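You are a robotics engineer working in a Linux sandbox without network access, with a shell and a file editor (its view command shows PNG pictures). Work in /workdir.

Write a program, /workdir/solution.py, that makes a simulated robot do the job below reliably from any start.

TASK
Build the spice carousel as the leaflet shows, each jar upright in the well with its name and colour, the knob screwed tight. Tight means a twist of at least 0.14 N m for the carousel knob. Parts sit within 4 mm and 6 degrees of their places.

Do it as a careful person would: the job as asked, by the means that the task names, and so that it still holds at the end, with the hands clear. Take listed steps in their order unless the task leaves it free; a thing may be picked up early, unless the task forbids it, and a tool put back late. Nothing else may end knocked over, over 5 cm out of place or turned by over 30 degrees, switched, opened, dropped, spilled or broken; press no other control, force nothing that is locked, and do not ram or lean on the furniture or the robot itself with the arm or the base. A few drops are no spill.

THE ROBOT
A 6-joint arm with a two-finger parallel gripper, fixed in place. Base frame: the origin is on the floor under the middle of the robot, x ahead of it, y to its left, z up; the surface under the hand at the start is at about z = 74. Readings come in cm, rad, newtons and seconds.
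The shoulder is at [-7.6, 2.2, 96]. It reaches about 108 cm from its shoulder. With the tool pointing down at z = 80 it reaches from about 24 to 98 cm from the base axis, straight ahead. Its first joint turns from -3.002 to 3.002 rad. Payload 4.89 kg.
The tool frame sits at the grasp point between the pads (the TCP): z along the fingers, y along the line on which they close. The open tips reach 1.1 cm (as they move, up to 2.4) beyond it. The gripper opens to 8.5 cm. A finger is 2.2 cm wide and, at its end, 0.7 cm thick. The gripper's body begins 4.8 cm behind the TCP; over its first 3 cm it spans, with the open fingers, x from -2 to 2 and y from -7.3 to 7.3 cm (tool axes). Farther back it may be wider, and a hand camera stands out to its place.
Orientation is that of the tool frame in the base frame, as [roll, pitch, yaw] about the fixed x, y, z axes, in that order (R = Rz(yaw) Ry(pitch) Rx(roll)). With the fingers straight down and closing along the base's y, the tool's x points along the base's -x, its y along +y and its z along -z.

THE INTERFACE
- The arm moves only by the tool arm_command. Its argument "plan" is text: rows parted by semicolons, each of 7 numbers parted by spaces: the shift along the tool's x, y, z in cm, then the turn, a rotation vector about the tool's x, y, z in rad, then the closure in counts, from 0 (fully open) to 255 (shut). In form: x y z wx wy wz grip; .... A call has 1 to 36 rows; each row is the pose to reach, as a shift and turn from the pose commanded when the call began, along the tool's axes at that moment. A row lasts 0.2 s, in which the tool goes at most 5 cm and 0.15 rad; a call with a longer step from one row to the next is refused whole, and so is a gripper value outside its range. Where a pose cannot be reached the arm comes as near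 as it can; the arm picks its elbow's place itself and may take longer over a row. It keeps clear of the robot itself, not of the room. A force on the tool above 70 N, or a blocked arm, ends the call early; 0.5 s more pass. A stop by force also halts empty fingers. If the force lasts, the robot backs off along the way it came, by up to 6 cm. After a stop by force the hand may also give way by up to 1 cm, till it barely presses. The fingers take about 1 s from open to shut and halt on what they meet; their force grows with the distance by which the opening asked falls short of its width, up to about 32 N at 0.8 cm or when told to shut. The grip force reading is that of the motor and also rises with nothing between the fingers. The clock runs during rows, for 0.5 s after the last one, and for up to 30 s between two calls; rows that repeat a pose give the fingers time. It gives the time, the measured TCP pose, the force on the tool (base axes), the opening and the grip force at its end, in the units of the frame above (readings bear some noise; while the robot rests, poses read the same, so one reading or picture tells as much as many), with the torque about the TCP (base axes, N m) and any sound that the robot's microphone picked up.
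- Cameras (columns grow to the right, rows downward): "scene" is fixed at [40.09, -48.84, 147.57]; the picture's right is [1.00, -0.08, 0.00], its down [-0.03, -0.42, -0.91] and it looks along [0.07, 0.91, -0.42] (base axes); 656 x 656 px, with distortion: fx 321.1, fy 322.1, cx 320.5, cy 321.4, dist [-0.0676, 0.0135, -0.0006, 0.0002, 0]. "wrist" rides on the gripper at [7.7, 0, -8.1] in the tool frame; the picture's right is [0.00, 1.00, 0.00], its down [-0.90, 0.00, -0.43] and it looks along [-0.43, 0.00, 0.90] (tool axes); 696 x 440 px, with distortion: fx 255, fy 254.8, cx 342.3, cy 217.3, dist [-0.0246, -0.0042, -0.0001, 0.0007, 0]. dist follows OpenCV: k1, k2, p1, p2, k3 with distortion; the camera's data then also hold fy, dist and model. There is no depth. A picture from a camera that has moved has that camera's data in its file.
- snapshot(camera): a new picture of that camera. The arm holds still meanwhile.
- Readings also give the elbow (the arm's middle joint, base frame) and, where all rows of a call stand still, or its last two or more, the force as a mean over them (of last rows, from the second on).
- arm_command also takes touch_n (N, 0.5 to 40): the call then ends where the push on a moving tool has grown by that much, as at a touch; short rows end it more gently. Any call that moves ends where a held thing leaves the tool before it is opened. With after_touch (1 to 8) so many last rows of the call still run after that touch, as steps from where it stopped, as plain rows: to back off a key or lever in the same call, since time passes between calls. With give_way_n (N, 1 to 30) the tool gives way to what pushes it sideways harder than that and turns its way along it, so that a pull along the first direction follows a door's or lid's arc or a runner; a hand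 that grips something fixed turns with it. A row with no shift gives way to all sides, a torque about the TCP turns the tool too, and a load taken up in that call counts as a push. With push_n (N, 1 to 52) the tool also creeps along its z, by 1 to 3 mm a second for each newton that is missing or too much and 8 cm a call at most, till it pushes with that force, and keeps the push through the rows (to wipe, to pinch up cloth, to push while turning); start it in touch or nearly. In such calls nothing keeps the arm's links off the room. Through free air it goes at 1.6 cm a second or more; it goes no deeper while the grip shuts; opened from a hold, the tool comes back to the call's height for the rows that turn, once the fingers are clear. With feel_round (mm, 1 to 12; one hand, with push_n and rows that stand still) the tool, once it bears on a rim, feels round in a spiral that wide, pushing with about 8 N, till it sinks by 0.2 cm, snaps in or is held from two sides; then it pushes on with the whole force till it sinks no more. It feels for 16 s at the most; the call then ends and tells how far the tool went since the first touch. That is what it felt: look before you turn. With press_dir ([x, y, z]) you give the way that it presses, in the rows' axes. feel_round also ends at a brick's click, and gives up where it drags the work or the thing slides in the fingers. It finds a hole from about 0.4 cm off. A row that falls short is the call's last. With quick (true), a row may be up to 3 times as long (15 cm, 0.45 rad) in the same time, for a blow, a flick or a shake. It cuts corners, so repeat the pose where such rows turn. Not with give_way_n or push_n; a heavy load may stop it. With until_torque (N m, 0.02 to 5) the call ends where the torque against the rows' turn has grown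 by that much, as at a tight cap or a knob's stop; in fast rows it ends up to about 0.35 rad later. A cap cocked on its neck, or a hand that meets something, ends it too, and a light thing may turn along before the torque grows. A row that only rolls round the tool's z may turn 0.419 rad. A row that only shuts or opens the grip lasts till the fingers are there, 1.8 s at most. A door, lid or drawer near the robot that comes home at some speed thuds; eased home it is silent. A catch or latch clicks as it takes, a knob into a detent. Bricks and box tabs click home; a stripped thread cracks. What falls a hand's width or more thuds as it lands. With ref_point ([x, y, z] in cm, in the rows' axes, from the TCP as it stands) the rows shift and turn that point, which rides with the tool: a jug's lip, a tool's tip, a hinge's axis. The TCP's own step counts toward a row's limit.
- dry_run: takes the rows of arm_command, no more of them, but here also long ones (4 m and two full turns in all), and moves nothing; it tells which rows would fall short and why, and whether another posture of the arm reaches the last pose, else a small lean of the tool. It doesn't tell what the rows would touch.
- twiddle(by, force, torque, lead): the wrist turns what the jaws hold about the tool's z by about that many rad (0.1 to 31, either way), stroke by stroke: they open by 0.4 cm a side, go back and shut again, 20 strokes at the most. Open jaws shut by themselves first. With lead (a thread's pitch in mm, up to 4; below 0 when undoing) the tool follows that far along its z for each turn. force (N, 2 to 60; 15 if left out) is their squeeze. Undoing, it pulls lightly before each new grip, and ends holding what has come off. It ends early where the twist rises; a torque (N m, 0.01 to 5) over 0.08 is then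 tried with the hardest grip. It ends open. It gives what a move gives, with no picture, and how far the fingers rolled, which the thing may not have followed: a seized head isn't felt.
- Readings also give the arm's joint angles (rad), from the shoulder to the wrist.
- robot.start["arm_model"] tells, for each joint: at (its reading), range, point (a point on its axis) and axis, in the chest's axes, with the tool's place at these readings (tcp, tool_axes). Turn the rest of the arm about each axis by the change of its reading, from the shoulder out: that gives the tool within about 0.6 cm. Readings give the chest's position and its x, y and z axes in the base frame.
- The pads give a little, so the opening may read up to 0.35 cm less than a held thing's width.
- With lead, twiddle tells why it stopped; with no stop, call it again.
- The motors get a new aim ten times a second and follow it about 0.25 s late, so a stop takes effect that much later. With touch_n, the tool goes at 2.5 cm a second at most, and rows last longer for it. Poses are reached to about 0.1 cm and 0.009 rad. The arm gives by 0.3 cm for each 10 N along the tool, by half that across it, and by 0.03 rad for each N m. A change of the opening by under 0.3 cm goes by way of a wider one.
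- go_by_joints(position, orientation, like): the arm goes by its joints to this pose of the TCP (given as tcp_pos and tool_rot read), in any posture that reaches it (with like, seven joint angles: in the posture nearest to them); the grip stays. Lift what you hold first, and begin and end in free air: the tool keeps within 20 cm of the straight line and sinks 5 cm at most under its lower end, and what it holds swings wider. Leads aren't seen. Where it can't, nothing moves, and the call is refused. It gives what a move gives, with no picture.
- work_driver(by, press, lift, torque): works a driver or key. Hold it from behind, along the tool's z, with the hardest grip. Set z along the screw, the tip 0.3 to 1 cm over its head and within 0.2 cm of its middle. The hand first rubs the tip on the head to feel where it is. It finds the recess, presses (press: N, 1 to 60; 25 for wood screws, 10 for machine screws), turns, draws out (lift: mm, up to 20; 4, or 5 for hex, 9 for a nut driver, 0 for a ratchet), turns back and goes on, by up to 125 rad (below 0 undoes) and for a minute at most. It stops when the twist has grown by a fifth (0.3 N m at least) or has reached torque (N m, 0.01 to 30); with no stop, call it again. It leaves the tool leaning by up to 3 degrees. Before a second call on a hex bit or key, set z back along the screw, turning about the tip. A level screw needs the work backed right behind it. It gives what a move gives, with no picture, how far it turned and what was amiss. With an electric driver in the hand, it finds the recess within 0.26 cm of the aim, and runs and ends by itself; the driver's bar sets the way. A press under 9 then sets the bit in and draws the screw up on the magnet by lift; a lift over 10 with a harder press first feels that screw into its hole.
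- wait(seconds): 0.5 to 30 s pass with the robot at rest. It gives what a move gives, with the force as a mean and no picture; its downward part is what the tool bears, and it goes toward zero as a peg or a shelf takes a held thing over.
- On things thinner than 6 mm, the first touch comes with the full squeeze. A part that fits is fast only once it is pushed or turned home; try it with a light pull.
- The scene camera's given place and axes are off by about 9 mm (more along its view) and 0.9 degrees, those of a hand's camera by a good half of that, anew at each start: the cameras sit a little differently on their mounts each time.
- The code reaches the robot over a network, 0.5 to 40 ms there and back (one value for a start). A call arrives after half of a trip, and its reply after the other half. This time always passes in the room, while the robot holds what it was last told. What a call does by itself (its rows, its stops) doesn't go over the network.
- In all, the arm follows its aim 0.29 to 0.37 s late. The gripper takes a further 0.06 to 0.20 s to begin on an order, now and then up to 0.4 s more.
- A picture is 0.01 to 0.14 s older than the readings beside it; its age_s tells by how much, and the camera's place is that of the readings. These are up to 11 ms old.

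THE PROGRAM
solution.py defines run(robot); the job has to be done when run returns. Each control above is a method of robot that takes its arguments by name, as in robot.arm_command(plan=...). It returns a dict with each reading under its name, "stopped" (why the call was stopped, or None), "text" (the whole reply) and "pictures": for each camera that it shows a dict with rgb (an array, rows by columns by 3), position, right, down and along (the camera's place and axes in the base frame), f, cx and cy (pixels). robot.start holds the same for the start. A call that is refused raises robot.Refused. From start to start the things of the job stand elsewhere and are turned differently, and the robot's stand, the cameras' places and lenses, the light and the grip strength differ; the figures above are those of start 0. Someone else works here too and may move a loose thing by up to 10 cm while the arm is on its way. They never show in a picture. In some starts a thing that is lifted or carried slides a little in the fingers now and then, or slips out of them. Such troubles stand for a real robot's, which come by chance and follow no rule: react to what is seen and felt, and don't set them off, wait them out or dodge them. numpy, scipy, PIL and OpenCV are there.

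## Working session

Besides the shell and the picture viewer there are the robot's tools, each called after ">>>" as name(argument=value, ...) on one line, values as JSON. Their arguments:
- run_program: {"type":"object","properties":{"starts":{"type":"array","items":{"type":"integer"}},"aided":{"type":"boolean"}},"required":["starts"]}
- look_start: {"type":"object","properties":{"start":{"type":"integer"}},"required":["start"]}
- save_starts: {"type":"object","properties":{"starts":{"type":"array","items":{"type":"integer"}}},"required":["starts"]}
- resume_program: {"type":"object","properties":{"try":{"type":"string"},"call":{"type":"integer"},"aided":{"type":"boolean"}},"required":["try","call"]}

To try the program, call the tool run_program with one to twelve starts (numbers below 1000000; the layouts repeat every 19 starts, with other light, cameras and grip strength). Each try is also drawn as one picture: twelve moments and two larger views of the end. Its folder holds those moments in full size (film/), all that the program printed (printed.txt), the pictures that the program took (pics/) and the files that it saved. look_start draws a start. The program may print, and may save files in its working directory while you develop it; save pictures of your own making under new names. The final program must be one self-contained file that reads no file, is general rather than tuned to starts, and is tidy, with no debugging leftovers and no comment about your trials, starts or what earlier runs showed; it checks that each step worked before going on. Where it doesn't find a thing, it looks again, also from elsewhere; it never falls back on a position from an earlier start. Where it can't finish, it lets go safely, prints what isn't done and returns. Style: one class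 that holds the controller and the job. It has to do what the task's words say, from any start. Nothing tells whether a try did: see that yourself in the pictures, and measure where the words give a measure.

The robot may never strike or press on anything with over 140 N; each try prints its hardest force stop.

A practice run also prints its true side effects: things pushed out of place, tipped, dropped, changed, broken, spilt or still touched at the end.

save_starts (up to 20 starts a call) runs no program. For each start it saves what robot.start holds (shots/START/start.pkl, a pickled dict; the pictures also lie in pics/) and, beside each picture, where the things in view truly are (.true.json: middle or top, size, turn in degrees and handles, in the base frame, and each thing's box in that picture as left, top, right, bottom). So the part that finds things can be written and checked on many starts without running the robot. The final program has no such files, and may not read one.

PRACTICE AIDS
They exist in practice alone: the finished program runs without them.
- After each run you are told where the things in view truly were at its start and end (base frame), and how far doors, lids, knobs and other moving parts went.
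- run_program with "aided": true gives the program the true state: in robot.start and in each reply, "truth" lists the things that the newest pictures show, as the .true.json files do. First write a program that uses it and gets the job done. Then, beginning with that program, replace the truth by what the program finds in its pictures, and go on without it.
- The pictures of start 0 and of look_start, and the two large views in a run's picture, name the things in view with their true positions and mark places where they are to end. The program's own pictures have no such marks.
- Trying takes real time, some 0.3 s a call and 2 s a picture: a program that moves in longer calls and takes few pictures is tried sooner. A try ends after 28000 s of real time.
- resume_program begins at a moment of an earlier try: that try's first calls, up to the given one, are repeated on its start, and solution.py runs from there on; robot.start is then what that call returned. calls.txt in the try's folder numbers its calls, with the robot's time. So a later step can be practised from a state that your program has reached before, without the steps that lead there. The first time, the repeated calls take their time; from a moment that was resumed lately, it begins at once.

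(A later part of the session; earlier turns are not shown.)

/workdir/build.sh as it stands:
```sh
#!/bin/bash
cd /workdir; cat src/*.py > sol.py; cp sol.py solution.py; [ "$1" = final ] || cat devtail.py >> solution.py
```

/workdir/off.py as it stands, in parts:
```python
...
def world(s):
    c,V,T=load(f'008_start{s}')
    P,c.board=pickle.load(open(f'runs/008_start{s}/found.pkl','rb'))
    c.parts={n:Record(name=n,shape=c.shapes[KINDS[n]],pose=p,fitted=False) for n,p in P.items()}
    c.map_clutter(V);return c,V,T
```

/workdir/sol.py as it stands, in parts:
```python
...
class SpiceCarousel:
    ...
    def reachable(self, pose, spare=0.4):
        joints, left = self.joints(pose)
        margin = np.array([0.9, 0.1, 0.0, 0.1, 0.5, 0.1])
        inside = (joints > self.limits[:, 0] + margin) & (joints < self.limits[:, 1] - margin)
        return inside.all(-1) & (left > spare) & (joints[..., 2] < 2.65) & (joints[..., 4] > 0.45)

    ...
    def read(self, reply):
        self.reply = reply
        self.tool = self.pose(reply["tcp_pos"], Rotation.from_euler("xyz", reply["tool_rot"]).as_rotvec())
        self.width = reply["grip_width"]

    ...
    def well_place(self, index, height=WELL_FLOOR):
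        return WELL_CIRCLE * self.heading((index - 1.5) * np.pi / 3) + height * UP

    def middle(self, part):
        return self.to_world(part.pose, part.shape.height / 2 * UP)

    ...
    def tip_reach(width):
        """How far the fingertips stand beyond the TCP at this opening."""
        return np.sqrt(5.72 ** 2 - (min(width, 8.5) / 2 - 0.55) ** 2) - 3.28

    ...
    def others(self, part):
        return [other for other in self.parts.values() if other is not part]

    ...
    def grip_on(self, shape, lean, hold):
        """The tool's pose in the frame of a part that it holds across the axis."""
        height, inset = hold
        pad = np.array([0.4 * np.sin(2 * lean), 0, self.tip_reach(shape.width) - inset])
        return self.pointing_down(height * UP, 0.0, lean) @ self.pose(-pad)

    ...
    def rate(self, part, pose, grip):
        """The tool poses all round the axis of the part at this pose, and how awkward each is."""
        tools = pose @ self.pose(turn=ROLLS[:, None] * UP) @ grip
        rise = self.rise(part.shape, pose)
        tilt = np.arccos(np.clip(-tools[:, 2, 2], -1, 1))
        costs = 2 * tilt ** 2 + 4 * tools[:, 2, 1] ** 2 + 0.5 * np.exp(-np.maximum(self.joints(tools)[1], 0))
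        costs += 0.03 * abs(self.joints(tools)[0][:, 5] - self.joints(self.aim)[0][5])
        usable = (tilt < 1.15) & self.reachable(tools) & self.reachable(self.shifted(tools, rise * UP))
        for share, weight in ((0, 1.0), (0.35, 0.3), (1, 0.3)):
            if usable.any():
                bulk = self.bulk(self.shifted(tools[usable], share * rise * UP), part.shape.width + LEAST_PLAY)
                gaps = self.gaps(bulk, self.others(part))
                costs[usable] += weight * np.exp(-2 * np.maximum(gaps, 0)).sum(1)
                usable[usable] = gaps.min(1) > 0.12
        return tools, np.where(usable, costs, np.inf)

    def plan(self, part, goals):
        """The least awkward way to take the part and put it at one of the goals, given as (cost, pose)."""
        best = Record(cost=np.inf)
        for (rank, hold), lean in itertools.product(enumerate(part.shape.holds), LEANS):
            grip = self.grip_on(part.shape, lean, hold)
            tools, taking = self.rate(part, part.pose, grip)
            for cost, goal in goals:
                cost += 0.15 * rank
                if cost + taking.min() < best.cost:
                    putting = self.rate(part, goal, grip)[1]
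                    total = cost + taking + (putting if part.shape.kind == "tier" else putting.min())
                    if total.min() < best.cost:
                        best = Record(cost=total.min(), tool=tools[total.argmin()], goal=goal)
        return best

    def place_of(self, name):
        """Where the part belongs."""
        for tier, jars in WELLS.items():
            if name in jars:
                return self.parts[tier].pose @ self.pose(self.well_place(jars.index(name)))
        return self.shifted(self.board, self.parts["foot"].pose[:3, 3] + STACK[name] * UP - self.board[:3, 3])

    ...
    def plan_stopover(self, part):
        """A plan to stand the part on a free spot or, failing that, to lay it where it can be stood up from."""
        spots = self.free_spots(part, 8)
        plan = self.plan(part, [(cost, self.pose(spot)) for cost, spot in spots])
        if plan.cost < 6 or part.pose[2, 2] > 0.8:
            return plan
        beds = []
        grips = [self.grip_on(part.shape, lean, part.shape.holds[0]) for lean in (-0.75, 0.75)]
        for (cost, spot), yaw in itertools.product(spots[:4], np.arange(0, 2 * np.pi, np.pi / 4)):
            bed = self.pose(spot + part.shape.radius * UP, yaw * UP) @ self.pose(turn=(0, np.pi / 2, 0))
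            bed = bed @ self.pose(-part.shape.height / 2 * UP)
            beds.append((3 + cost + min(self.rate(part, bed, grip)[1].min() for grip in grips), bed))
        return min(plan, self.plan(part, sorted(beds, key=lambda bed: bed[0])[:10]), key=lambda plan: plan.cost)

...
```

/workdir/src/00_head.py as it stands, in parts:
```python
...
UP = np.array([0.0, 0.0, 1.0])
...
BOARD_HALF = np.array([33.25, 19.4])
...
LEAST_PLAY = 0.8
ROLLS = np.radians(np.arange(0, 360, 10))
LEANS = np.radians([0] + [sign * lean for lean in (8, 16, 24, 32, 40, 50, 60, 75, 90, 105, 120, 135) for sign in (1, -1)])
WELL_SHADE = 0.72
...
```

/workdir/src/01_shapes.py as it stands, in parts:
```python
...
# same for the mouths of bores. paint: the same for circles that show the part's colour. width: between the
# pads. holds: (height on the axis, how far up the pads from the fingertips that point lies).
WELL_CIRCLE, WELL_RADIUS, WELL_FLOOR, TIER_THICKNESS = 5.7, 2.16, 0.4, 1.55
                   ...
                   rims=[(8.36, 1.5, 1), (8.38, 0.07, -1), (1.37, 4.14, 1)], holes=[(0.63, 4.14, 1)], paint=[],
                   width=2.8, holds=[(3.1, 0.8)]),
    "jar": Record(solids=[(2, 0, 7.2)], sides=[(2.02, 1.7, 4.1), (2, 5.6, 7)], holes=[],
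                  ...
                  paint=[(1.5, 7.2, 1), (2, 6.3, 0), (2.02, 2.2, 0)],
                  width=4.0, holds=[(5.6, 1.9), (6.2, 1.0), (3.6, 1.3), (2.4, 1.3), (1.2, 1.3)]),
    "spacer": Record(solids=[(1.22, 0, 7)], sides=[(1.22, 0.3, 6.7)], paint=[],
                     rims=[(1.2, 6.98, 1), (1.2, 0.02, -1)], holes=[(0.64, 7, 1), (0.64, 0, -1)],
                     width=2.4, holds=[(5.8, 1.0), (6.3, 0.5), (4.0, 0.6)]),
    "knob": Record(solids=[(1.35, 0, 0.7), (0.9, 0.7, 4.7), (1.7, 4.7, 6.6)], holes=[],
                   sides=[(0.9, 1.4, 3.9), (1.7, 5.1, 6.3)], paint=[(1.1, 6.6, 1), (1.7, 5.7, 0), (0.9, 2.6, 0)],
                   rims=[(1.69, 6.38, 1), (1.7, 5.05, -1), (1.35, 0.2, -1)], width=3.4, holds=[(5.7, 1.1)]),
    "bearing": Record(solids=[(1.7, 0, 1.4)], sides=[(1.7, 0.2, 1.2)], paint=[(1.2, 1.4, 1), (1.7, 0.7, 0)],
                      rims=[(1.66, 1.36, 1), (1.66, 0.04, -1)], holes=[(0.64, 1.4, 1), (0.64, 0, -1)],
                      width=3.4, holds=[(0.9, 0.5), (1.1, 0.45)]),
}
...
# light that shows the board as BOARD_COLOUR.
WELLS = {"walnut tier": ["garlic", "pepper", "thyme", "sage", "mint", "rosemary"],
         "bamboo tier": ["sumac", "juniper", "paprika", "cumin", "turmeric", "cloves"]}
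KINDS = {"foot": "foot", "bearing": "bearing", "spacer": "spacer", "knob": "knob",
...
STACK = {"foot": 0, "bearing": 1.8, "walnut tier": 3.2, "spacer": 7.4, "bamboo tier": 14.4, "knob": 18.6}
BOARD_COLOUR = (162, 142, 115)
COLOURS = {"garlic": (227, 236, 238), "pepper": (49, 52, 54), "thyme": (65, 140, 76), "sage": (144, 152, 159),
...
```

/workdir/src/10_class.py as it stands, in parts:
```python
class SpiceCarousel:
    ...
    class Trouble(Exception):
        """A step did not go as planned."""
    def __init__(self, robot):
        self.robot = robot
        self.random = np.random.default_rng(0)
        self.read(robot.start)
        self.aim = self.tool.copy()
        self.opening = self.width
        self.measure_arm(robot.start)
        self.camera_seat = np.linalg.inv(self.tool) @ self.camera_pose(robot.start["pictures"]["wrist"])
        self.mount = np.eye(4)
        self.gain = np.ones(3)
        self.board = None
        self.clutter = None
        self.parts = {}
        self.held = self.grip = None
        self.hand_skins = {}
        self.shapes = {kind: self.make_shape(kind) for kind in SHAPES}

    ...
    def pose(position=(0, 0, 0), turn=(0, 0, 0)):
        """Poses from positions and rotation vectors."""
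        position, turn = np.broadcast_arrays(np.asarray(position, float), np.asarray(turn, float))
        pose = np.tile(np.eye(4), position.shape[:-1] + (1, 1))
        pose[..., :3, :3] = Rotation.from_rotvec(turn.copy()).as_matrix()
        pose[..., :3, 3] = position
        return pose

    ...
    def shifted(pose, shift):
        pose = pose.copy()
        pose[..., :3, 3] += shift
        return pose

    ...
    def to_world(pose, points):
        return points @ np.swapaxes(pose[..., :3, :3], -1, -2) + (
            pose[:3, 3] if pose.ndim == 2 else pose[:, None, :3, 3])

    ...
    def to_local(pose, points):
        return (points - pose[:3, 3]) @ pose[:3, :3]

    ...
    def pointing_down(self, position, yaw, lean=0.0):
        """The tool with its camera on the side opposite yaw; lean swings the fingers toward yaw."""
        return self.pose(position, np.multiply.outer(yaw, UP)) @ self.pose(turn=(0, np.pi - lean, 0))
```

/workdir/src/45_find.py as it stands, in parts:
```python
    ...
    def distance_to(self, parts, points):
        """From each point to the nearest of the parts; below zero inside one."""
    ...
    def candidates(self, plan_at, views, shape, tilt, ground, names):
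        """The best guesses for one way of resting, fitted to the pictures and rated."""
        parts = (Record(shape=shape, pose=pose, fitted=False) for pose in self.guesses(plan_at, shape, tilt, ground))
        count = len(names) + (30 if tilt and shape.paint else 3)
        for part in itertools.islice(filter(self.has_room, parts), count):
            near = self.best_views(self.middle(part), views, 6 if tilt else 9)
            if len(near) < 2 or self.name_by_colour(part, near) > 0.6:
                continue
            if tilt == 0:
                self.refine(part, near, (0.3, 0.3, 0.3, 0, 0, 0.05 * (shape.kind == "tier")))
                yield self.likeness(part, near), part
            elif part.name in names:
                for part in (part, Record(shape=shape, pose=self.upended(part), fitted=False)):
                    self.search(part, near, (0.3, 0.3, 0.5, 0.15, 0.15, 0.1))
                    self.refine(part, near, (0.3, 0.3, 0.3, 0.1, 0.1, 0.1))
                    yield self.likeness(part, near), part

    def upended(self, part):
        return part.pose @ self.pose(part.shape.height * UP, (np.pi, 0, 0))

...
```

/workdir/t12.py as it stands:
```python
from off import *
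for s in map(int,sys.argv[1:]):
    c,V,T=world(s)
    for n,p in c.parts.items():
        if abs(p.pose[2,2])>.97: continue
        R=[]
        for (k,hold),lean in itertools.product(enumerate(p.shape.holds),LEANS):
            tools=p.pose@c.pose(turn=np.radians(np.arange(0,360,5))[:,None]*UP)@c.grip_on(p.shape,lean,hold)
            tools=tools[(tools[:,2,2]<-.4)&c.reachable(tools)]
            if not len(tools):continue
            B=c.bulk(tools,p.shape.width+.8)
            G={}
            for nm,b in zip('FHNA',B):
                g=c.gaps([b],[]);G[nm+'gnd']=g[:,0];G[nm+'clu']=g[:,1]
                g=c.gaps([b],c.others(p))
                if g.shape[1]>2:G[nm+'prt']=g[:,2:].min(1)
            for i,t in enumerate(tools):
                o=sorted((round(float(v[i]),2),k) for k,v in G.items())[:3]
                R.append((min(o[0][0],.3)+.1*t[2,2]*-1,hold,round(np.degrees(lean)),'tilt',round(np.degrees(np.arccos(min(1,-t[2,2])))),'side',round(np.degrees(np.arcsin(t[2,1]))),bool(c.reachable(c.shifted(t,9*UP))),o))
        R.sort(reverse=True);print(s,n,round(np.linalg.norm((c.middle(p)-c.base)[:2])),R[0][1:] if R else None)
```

```bash
cd /workdir && cat > src/60_plan.py <<'E'

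    # ------------------------------------------------------------------ planning

    def grip_on(self, shape, lean, hold):
        """The tool's pose in the frame of a part that it holds across the axis."""
        height, inset = hold
        toward_low_corner = 0.4 * np.sin(2 * lean) * (shape.height < 5)
        pad = np.array([toward_low_corner, 0, self.tip_reach(shape.width) - inset])
        return self.pointing_down(height * UP, 0.0, lean) @ self.pose(-pad)

    def rise(self, shape, pose):
        """How far a part has to go up from this pose to be in free air."""
        foot = self.parts["foot"]
        lowest = self.to_local(foot.pose, self.to_world(pose, shape.skin))[:, 2].min()
        away = np.linalg.norm(self.to_local(foot.pose, pose[:3, 3])[:2])
        return foot.shape.height + 1.2 - lowest if away < 1 else 8.5 - min(lowest, 0)

    def above(self, tools, height):
        """Tool poses drawn up by this height, at first along the pads' faces."""
        across = tools[..., :3, 1]
        return self.shifted(tools, height * UP - min(height, 3.5) * across[..., 2:] * across)

    def rate(self, part, pose, grip):
        """The tool poses all round the axis of the part at this pose, and how awkward each is."""
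        rolls = np.radians(np.arange(0, 360, 10 if pose[2, 2] > 0.99 else 3))
        tools = pose @ self.pose(turn=rolls[:, None] * UP) @ grip
        rise = self.rise(part.shape, pose)
        joints, spare = self.joints(tools)
        tilt = np.arccos(np.clip(-tools[:, 2, 2], -1, 1))
        costs = 2 * tilt ** 2 + 4 * tools[:, 2, 1] ** 2 + 0.5 * np.exp(-np.maximum(spare, 0))
        costs += 0.03 * abs(joints[:, 5] - self.joints(self.aim)[0][5])
        usable = (tilt < 1.15) & self.reachable(tools) & self.reachable(self.above(tools, rise))
        for share, weight in ((0, 1.0), (0.35, 0.3), (1, 0.3)):
            if usable.any():
                bulk = self.bulk(self.above(tools[usable], share * rise), part.shape.width + LEAST_PLAY)
                gaps = self.gaps(bulk, self.others(part))
                costs[usable] += weight * np.exp(-2 * np.maximum(gaps, 0)).sum(1)
                usable[usable] = gaps.min(1) > 0.12
        return tools, np.where(usable, costs, np.inf)

    def plan(self, part, goals, leans=LEANS):
        """The least awkward way to take the part and put it at one of the goals, given as (cost, pose)."""
        best = Record(part=part, cost=np.inf)
        for (penalty, *hold), lean in itertools.product(part.shape.holds, leans):
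            if penalty > best.cost:
                break
            grip = self.grip_on(part.shape, lean, hold)
            tools, taking = self.rate(part, part.pose, grip)
            for cost, goal in goals:
                if penalty + cost + taking.min() < best.cost:
                    putting = self.rate(part, goal, grip)[1]
                    total = penalty + cost + taking + (putting if part.shape.kind == "tier" else putting.min())
                    if total.min() < best.cost:
                        best = Record(part=part, cost=total.min(), tool=tools[total.argmin()], goal=goal, final=False)
        return best

    def place_of(self, name):
        """Where the part belongs."""
        for tier, jars in WELLS.items():
            if name in jars:
                return self.parts[tier].pose @ self.pose(self.well_place(jars.index(name)))
        return self.shifted(self.board, self.parts["foot"].pose[:3, 3] + STACK[name] * UP - self.board[:3, 3])

    def free_spots(self, part):
        """Roomy places within easy reach where the part can stand on the board, as (cost, pose)."""
        margin = part.shape.radius + 3
        x, y = np.meshgrid(*(np.arange(margin - half, half - margin, 1.0) for half in BOARD_HALF))
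        points = self.to_world(self.board, np.c_[x.ravel(), y.ravel(), np.zeros(x.size)])
        room = np.minimum(self.distance_to(self.parts.values(), points + UP),
                          np.linalg.norm(points - self.parts["foot"].pose[:3, 3], axis=1) - 11) - part.shape.radius
        reach = np.linalg.norm((points - self.base)[:, :2], axis=1)
        costs = np.where(room > 2, 3 / (2 + abs(room)), np.inf) + 0.04 * np.maximum(abs(reach - 65) - 15, 0)
        costs += 0.005 * np.linalg.norm(points - self.middle(part), axis=1)
        spots = []
        while len(spots) < 8 and np.isfinite(costs.min()):
            point = points[costs.argmin()]
            spots.append((costs.min(), self.shifted(self.board, point - self.board[:3, 3])))
            costs[np.linalg.norm(points - point, axis=1) < 7] = np.inf
        return spots

    def plan_stopover(self, part):
        """A plan to stand the part on a free spot or, failing that, to lay it where it can be stood up from."""
        spots = self.free_spots(part)
        plan = self.plan(part, spots)
        if plan.cost < 6 or part.pose[2, 2] > 0.8:
            return plan
        beds = []
        grips = [self.grip_on(part.shape, lean, part.shape.holds[-1][1:]) for lean in (-0.85, 0.85)]
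        lying = self.pose(part.shape.radius * UP, (0, np.pi / 2, 0)) @ self.pose(-part.shape.height / 2 * UP)
        for (cost, spot), yaw in itertools.product(spots[:4], np.arange(0, 2 * np.pi, np.pi / 4)):
            bed = spot @ self.pose(turn=yaw * UP) @ lying
            beds.append((3 + cost + min(self.rate(part, bed, grip)[1].min() for grip in grips), bed))
        return min(plan, self.plan(part, sorted(beds, key=lambda bed: bed[0])[:10]), key=lambda plan: plan.cost)

    def plan_move(self, part):
        """A plan to bring the part to its place, or to a stopover if that makes it much easier."""
        goal, leans = [(0, self.place_of(part.name))], [0.0] if part.name == "knob" else LEANS
        direct = self.plan(part, goal, leans)
        direct.final = True
        if direct.cost < 3:
            return direct
        stopover = self.plan_stopover(part)
        here, part.pose = part.pose, goal[0][1]
        unavoidable = self.plan(part, goal, leans).cost
        part.pose = here
        return stopover if stopover.cost + unavoidable + 0.5 < direct.cost else direct

    def gets_shut_off(self, part):
        """Whether the upper tier, once it is on and full, would be in the way of taking the part."""
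        upper = Record(solids=[(self.shapes["tier"].radius, 0, 7.6)], height=7.6, size=self.shapes["tier"].size)
        parts, self.parts = self.parts, {name: self.parts[name] for name in self.fitted}
        now = self.plan(part, [(0, part.pose)]).cost
        self.parts["bamboo tier"] = Record(shape=upper, pose=self.place_of("bamboo tier"))
        later = self.plan(part, [(0, part.pose)]).cost
        self.parts = parts
        return later > now + 2

    def next_plan(self, step):
        """What to move next for this step: first what would be in the way or shut off, then the step's parts."""
        loose = [part for part in self.parts.values() if part.name not in self.fitted]
        small = [part for part in loose if part.shape.kind != "tier"]
        first = []
        if step == ["walnut tier"]:
            rod = self.parts["foot"].pose[:2, 3]
            first = [part for part in loose if part.name not in step and np.linalg.norm(
                self.to_world(part.pose, part.shape.skin)[:, :2] - rod, axis=1).min() < self.shapes["tier"].radius + 0.4]
        if step == ["spacer"]:
            first = [part for part in small if part.name not in step and self.gets_shut_off(part)]
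        due = sorted((part for part in loose if part.name in step),
                     key=lambda part: -np.linalg.norm(self.place_of(part.name)[:3, 3] - self.base))
        wanted = first or due
        neighbours = sorted((part for part in small if not any(part is other for other in wanted)),
                            key=lambda part: self.distance_to(wanted, self.middle(part)))
        for plan in itertools.chain(map(self.plan_stopover if first else self.plan_move, wanted),
                                    map(self.plan_stopover, neighbours[:2])):
            if np.isfinite(plan.cost):
                return plan
        raise self.Trouble(f"there is no way to take the {wanted[0].name}")
E
python - <<'E'
s=open('src/01_shapes.py').read()
s=s.replace('holds=[(3.1, 0.8)]','holds=[(0, 3.1, 0.8)]')
s=s.replace('holds=[(5.6, 1.9), (6.2, 1.0), (3.6, 1.3), (2.4, 1.3), (1.2, 1.3)]','''holds=[(0, 5.6, 1.9), (0.2, 6.2, 1.0), (0.3, 3.6, 1.2), (0.8, 2.0, 1.2), (1.5, 1.1, 0.5),
                                    (1.5, 2.4, 0.5), (1.5, 6.2, 0.5), (1.5, 3.6, 0.5)]''')
s=s.replace('holds=[(5.8, 1.0), (6.3, 0.5), (4.0, 0.6)]','holds=[(0, 5.8, 1.0), (0.4, 6.3, 0.5), (0.5, 4.0, 0.3)]')
s=s.replace(' width=3.4, holds=[(5.7, 1.1)]','\n                   width=3.4, holds=[(0, 5.7, 1.1), (0.5, 5.7, 0.5)]')
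s=s.replace('holds=[(0.9, 0.5), (1.1, 0.45)]','holds=[(0, 0.9, 0.5), (0.15, 1.1, 0.45)]')
s=s.replace('holds: (height on','holds: (awkwardness, height on')
s=s.replace('BOARD_COLOUR = (','STEPS = [["bearing"], ["walnut tier"], WELLS["walnut tier"], ["spacer"], ["bamboo tier"], WELLS["bamboo tier"], ["knob"]]\nBOARD_COLOUR = (')
open('src/01_shapes.py','w').write(s)
s=open('src/00_head.py').read()
s=s.replace('ROLLS = np.radians(np.arange(0, 360, 10))\n','')
s=s.replace("(8, 16, 24, 32, 40, 50, 60, 75, 90, 105, 120, 135)","range(8, 137, 8)")
open('src/00_head.py','w').write(s)
s=open('src/10_class.py').read()
s=s.replace("        self.held =","        self.fitted = [\"foot\"]\n        self.last_seen = None\n        self.held =")
open('src/10_class.py','w').write(s)
s=open('src/45_find.py').read()
s=s.replace(", fitted=False","")
open('src/45_find.py','w').write(s)
E
cat > t10.py <<'E'
from off import *
def desc(c,p,pl):
    g=np.linalg.inv(p.pose)@pl.tool
    return f"{p.name[:4]} {pl.cost:.1f} l{np.degrees(np.arccos(np.clip(-g[2,2],-1,1))):.0f}"+(f" s{np.degrees(np.arcsin(pl.tool[2,1])):.0f}" if abs(pl.tool[2,1])>.1 else '')+('' if pl.final else 'U' if pl.goal[2,2]>.9 else 'L')
for s in map(int,sys.argv[1:]):
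    t0=time.time();c,V,T=world(s);o=[];t1=time.time()
    if c.parts['bearing'].pose[2,2]<0:c.parts['bearing'].pose=c.upended(c.parts['bearing'])
    try:
      for step in STEPS:
        n=0
        while not set(step)<=set(c.fitted):
            pl=c.next_plan(step);n+=1
            if pl.cost>1.5 or not pl.final:o.append(desc(c,pl.part,pl))
            pl.part.pose=pl.goal
            if pl.final:c.fitted.append(pl.part.name)
            if n>len(step)+6: raise c.Trouble('loop')
    except c.Trouble as e:o.append(str(e))
    print(s,f'{time.time()-t1:.0f}s',' | '.join(o))
E
./build.sh; export OMP_NUM_THREADS=1; python t10.py 1 2 4 5 6 7 > /tmp/a & python t10.py 10 11 12 13 16 17; wait; cat /tmp/a
```

```text
10 42s bear 3.1 l40 | waln 2.3 l40 | juni 3.8 l64
11 118s bear 3.2 l40 | waln 2.3 l40 | thym 6.0 l88L | thym 3.1 l48 | juni 4.1 l64 | cumi 8.7 l64 s17L | cumi 4.0 l40
12 33s bear 2.2 l40 | waln 2.4 l40
13 61s bear 3.4 l40 | waln 2.4 l40 | cumi 5.7 l88 s11L | cumi 3.1 l48
16 57s bear 3.4 l40 | waln 2.3 l40 | cumi 6.4 l112L | cumi 3.2 l56
17 61s bear 3.2 l40 | waln 2.3 l40 | mint 8.0 l88 s-20L | mint 3.2 l48
1 58s bear 1.4 l0U | bear 3.1 l40 | waln 2.3 l40 | garl 9.9 l120 s-19L | garl 3.1 l48 | knob 0.6 l8U
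2 38s bear 3.3 l40 s16 | waln 2.3 l40 | clov 2.3 l32
4 74s bear 3.1 l40 | waln 2.3 l40 | suma 1.5 l32 | knob 0.3 l0U | knob 0.3 l0U | knob 0.3 l0U | knob 0.3 l0U | knob 0.3 l0U | knob 0.3 l0U | knob 0.3 l0U | knob 0.3 l0U | loop
5 109s bear 1.6 l0U | bear 1.4 l0U | bear 3.2 l40 | waln 2.3 l40 | garl 6.0 l104L | garl 3.1 l48 | cumi 7.8 l112 s16L | cumi 3.1 l48
6 54s bear 3.1 l40 s-15 | waln 2.3 l40 | pepp 4.2 l48 | turm 4.6 l64
7 32s bear 2.0 l40 | waln 2.3 l40 | sage 1.7 l32 s10
```

```bash
cd /workdir && sed -i 's/c.grip_on(p.shape,lean,hold)/c.grip_on(p.shape,lean,hold[1:])/; s/np.arange(0,360,5)/np.arange(0,360,2)/' t12.py && python - <<'E'
s=open('t12.py').read()
s=s.replace("    for n,p in c.parts.items():","    print({n:c.to_local(c.board,c.middle(p))[:2] for n,p in c.parts.items()},c.to_local(c.board,c.base));c.parts={n:p for n,p in c.parts.items() if n=='foot' or abs(p.pose[2,2])<.97}\n    for n,p in c.parts.items():")
s=s.replace("R[0][1:] if R else None)","*R[:6],sep='\\n')")
open('t13.py','w').write(s)
E
python t13.py 4
```

```text
{'foot': array([-5.1 , 14.22]), 'walnut tier': array([-23.54,  -9.49]), 'bamboo tier': array([-23.55,   9.93]), 'cumin': array([27.32,  0.08]), 'garlic': array([ 14.31, -15.22]), 'turmeric': array([ 31.79, -15.01]), 'rosemary': array([7.23, 5.58]), 'paprika': array([14.32, 11.49]), 'sage': array([-1.41, -4.82]), 'thyme': array([25.33, 12.29]), 'juniper': array([ 8.  , 13.19]), 'mint': array([14.1 , 18.91]), 'sumac': array([24.61, 19.19]), 'pepper': array([ -8.4 , -17.07]), 'spacer': array([  0.9 , -16.66]), 'knob': array([21.41,  5.29]), 'bearing': array([ 7.62, -3.63]), 'cloves': array([31.83, 17.34])} [-31.85 -65.06  20.72]
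4
cloves
104
(np.float64(0.036903135161756556), (1.5, 6.2, 0.5), -88, 'tilt', 30, 'side', 30, False, [(-0.05, 'Fgnd'), (2.23, 'Hgnd'), (3.34, 'Aclu')])
(np.float64(0.036903135161756515), (1.5, 6.2, 0.5), 88, 'tilt', 30, 'side', -30, False, [(-0.05, 'Fgnd'), (2.23, 'Hgnd'), (3.34, 'Aclu')])
(np.float64(0.02732364525032678), (1.5, 6.2, 0.5), -80, 'tilt', 29, 'side', 28, True, [(-0.06, 'Fgnd'), (2.24, 'Hgnd'), (6.04, 'Aclu')])
(np.float64(0.027323645250326753), (1.5, 6.2, 0.5), 80, 'tilt', 29, 'side', -28, True, [(-0.06, 'Fgnd'), (2.24, 'Hgnd'), (6.04, 'Aclu')])
(np.float64(-0.01413895227029191), (1.5, 6.2, 0.5), 72, 'tilt', 31, 'side', -26, False, [(-0.1, 'Fgnd'), (2.18, 'Hgnd'), (6.22, 'Fclu')])
(np.float64(-0.014138952270291952), (1.5, 6.2, 0.5), -72, 'tilt', 31, 'side', 26, False, [(-0.1, 'Fgnd'), (2.18, 'Hgnd'), (6.22, 'Fclu')])
```

```bash
cd /workdir && ls && wc -l src/*.py && cat build.sh resume.sh devtail.py
```

```text
V1.pkl
ba0.py
base.py
build.sh
d.py
devtail.py
dv.py
hand.py
mos.py
off.py
ortho.py
ov.py
pics
prof.py
resume.sh
rings.py
runs
shots
sol.py
solution.py
src
start0
survey.py
t1.py
t10.py
t11.py
t12.py
t13.py
t2.py
t3.py
t4.py
t5.py
t6.py
t7.py
t8.py
t9.py
x.py
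   45 src/00_head.py
   42 src/01_shapes.py
   70 src/10_class.py
  117 src/20_arm.py
  117 src/30_camera.py
  182 src/40_match.py
  141 src/45_find.py
  115 src/50_board.py
   81 src/55_clear.py
  138 src/60_plan.py
  185 src/70_hand.py
    4 src/99_run.py
 1237 total
#!/bin/bash
cd /workdir; cat src/*.py > sol.py; cp sol.py solution.py; [ "$1" = final ] || cat devtail.py >> solution.py
#!/bin/bash
cd /workdir; ./build.sh; cat $3 >> solution.py; cat >> solution.py <<F

def _go(self):
    L=[e for e in _pk.load(open('/workdir/runs/$1/log.pkl','rb'))]
    e=([e for e in L if e['call']>$2] or L[-1:])[0]
    self.mount,self.board,self.gain=e['mount'],e['board'],e['gain']
    mk=lambda e:{n:Record(name=n,shape=self.shapes[KINDS[n]],pose=p,fitted=f,likeness=1) for n,(p,f) in e['parts'].items()}
    t,w=self.tool,self.width;self.width=8.5
    self.parts=mk(L[31]);self.map_clutter([self.view_of(dict(x['pic'],rgb=cv2.imdecode(x['pic']['rgb'],1))) for x in L[7:30]])
    self.tool,self.width=t,w;self.parts=mk(e)
    go(self)
_Dev.run=_go
_i=_Rob.__init__
def _i2(s,r):
    _i(s,r);w=r.wait(seconds=.5);s.start={**_pk.load(open('/workdir/shots/0/start.pkl','rb')),**r.start,**w,'pictures':r.snapshot(camera='wrist')['pictures']}
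_Rob.__init__=_i2
F


# ---- dev wrapper
import pickle as _pk, time as _tm, traceback as _tb
np.set_printoptions(precision=2,suppress=True,linewidth=200)
_F=open('trace.txt','w')
def _p(*a): print(*a,file=_F,flush=True)
class _Rob:
    def __init__(s,r): s.r=r;s.start=r.start;s.Refused=r.Refused;s.n=0
    def __getattr__(s,k):
        def f(**kw):
            o=getattr(s.r,k)(**kw);s.n+=1
            if k!='snapshot':
                _p(f"  #{s.n} {k[:4]}",kw.get('plan','').count(';')+1,{a:b for a,b in kw.items() if a not in('plan','press_dir')} or '','t',o['time_s'],o['tcp_pos'],'F',o['contact_force'],'w',o['grip_width'],(o['stopped'] or '').replace('the force on the tool changed by as much as was asked','TOUCH').split('; the commanded')[0])
                if k=='twiddle' or 'feel_round' in kw or 'sound' in o['text'] or 'heard' in o['text']: _p('     TEXT',[l for l in o['text'].split('\n') if l.split(':')[0] not in ('time_s','tcp_pos','tool_rot','contact_force','grip_width','gripper_force','joint angles','elbow','chest position','chest axes','moment','stopped','mean force') and 'joints allow' not in l])
            return o
        return f
class _Dev(SpiceCarousel):
    log=[];T={}
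    def snap(self):
        r=self.robot.snapshot(camera="wrist"); p=r["pictures"]["wrist"]
        self.T={t['name']:t for t in r.get('truth') or []}
        q=dict(p);q['rgb']=cv2.imencode('.jpg',np.asarray(p['rgb']),[1,97,7,0x111111])[1]
        self.log.append(dict(pic=q,tool=self.tool,width=self.width,truth=r.get('truth'),board=self.board,mount=self.mount,gain=self.gain,call=self.robot.n,
            parts={n:(x.pose,x.fitted) for n,x in self.parts.items()},held=self.held and self.held.name,grip=self.grip))
        _p(f"  #{self.robot.n} snap {len(self.log)-1}")
        return self.view_of(p)
    def command(self,poses,**k):
        r=super().command(poses,**k);_F.seek(_F.tell()-1);_p(' off',self.tool[:3,3]-poses[-1][:3,3],f"{np.degrees(np.linalg.norm(self.step(self.tool,poses[-1])[1])):.1f}");return r
    def err(self,part,views):
        t=[t for k,t in self.T.items() if part.name in k];a,m=self.agreement(part,views)
        return f"{part.name} a{a:.2f} m{m:.2f} at {self.middle(part)} tilt {np.degrees(np.arccos(min(part.pose[2,2],1))):.1f}"+(f" yaw {np.degrees(np.arctan2(part.pose[1,0],part.pose[0,0])):.1f}" if 'tier' in part.name else '')+(f" err {self.middle(part)-t[0]['centre']} T{t[0]['tilt']}" if t else '')
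    def follow(self,part,views,*a,**k):
        r=super().follow(part,views,*a,**k);_p('    follow',r,self.err(part,views));return r
    def gauge_held(self,view):
        g=np.linalg.inv(self.grip)
        try: return super().gauge_held(view)
        finally:
            h=np.linalg.inv(self.grip);_p('    gauge',self.err(self.held,[view]),'d',h[:3,3]-g[:3,3],np.degrees(h[:3,2]-g[:3,2]))
    def take(self,part,plan):
        g=np.linalg.inv(part.pose)@plan.tool
        _p('TAKE',part.name,f"cost {plan.cost:.1f} lean {np.degrees(np.arccos(np.clip(-g[2,2],-1,1))):.0f} tilt {np.degrees(np.arccos(min(1,-plan.tool[2,2]))):.0f} goal {plan.goal[:3,3]} {plan.goal[:3,2]}");return super().take(part,plan)
    def find(self,views,*a,**k):
        m=self.missing();r=super().find(views,*a,**k)
        _p('FIND',[(n,round(float(self.parts[n].likeness),2),self.middle(self.parts[n]).round(1).tolist(),round(float(self.parts[n].pose[2,2]),2)) for n in m if n in self.parts],'missing',self.missing());return r
    class Trouble(Exception):
        def __init__(s,m): super().__init__(m);_p('TROUBLE',m)
def run(robot):
    c=_Dev(_Rob(robot));t=_tm.time()
    try: c.run()
    except Exception: _p(_tb.format_exc());print(_tb.format_exc()[-400:])
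    finally: _pk.dump(c.log,open('log.pkl','wb'));_p('END real',round(_tm.time()-t),'cpu',round(_tm.process_time()))
```

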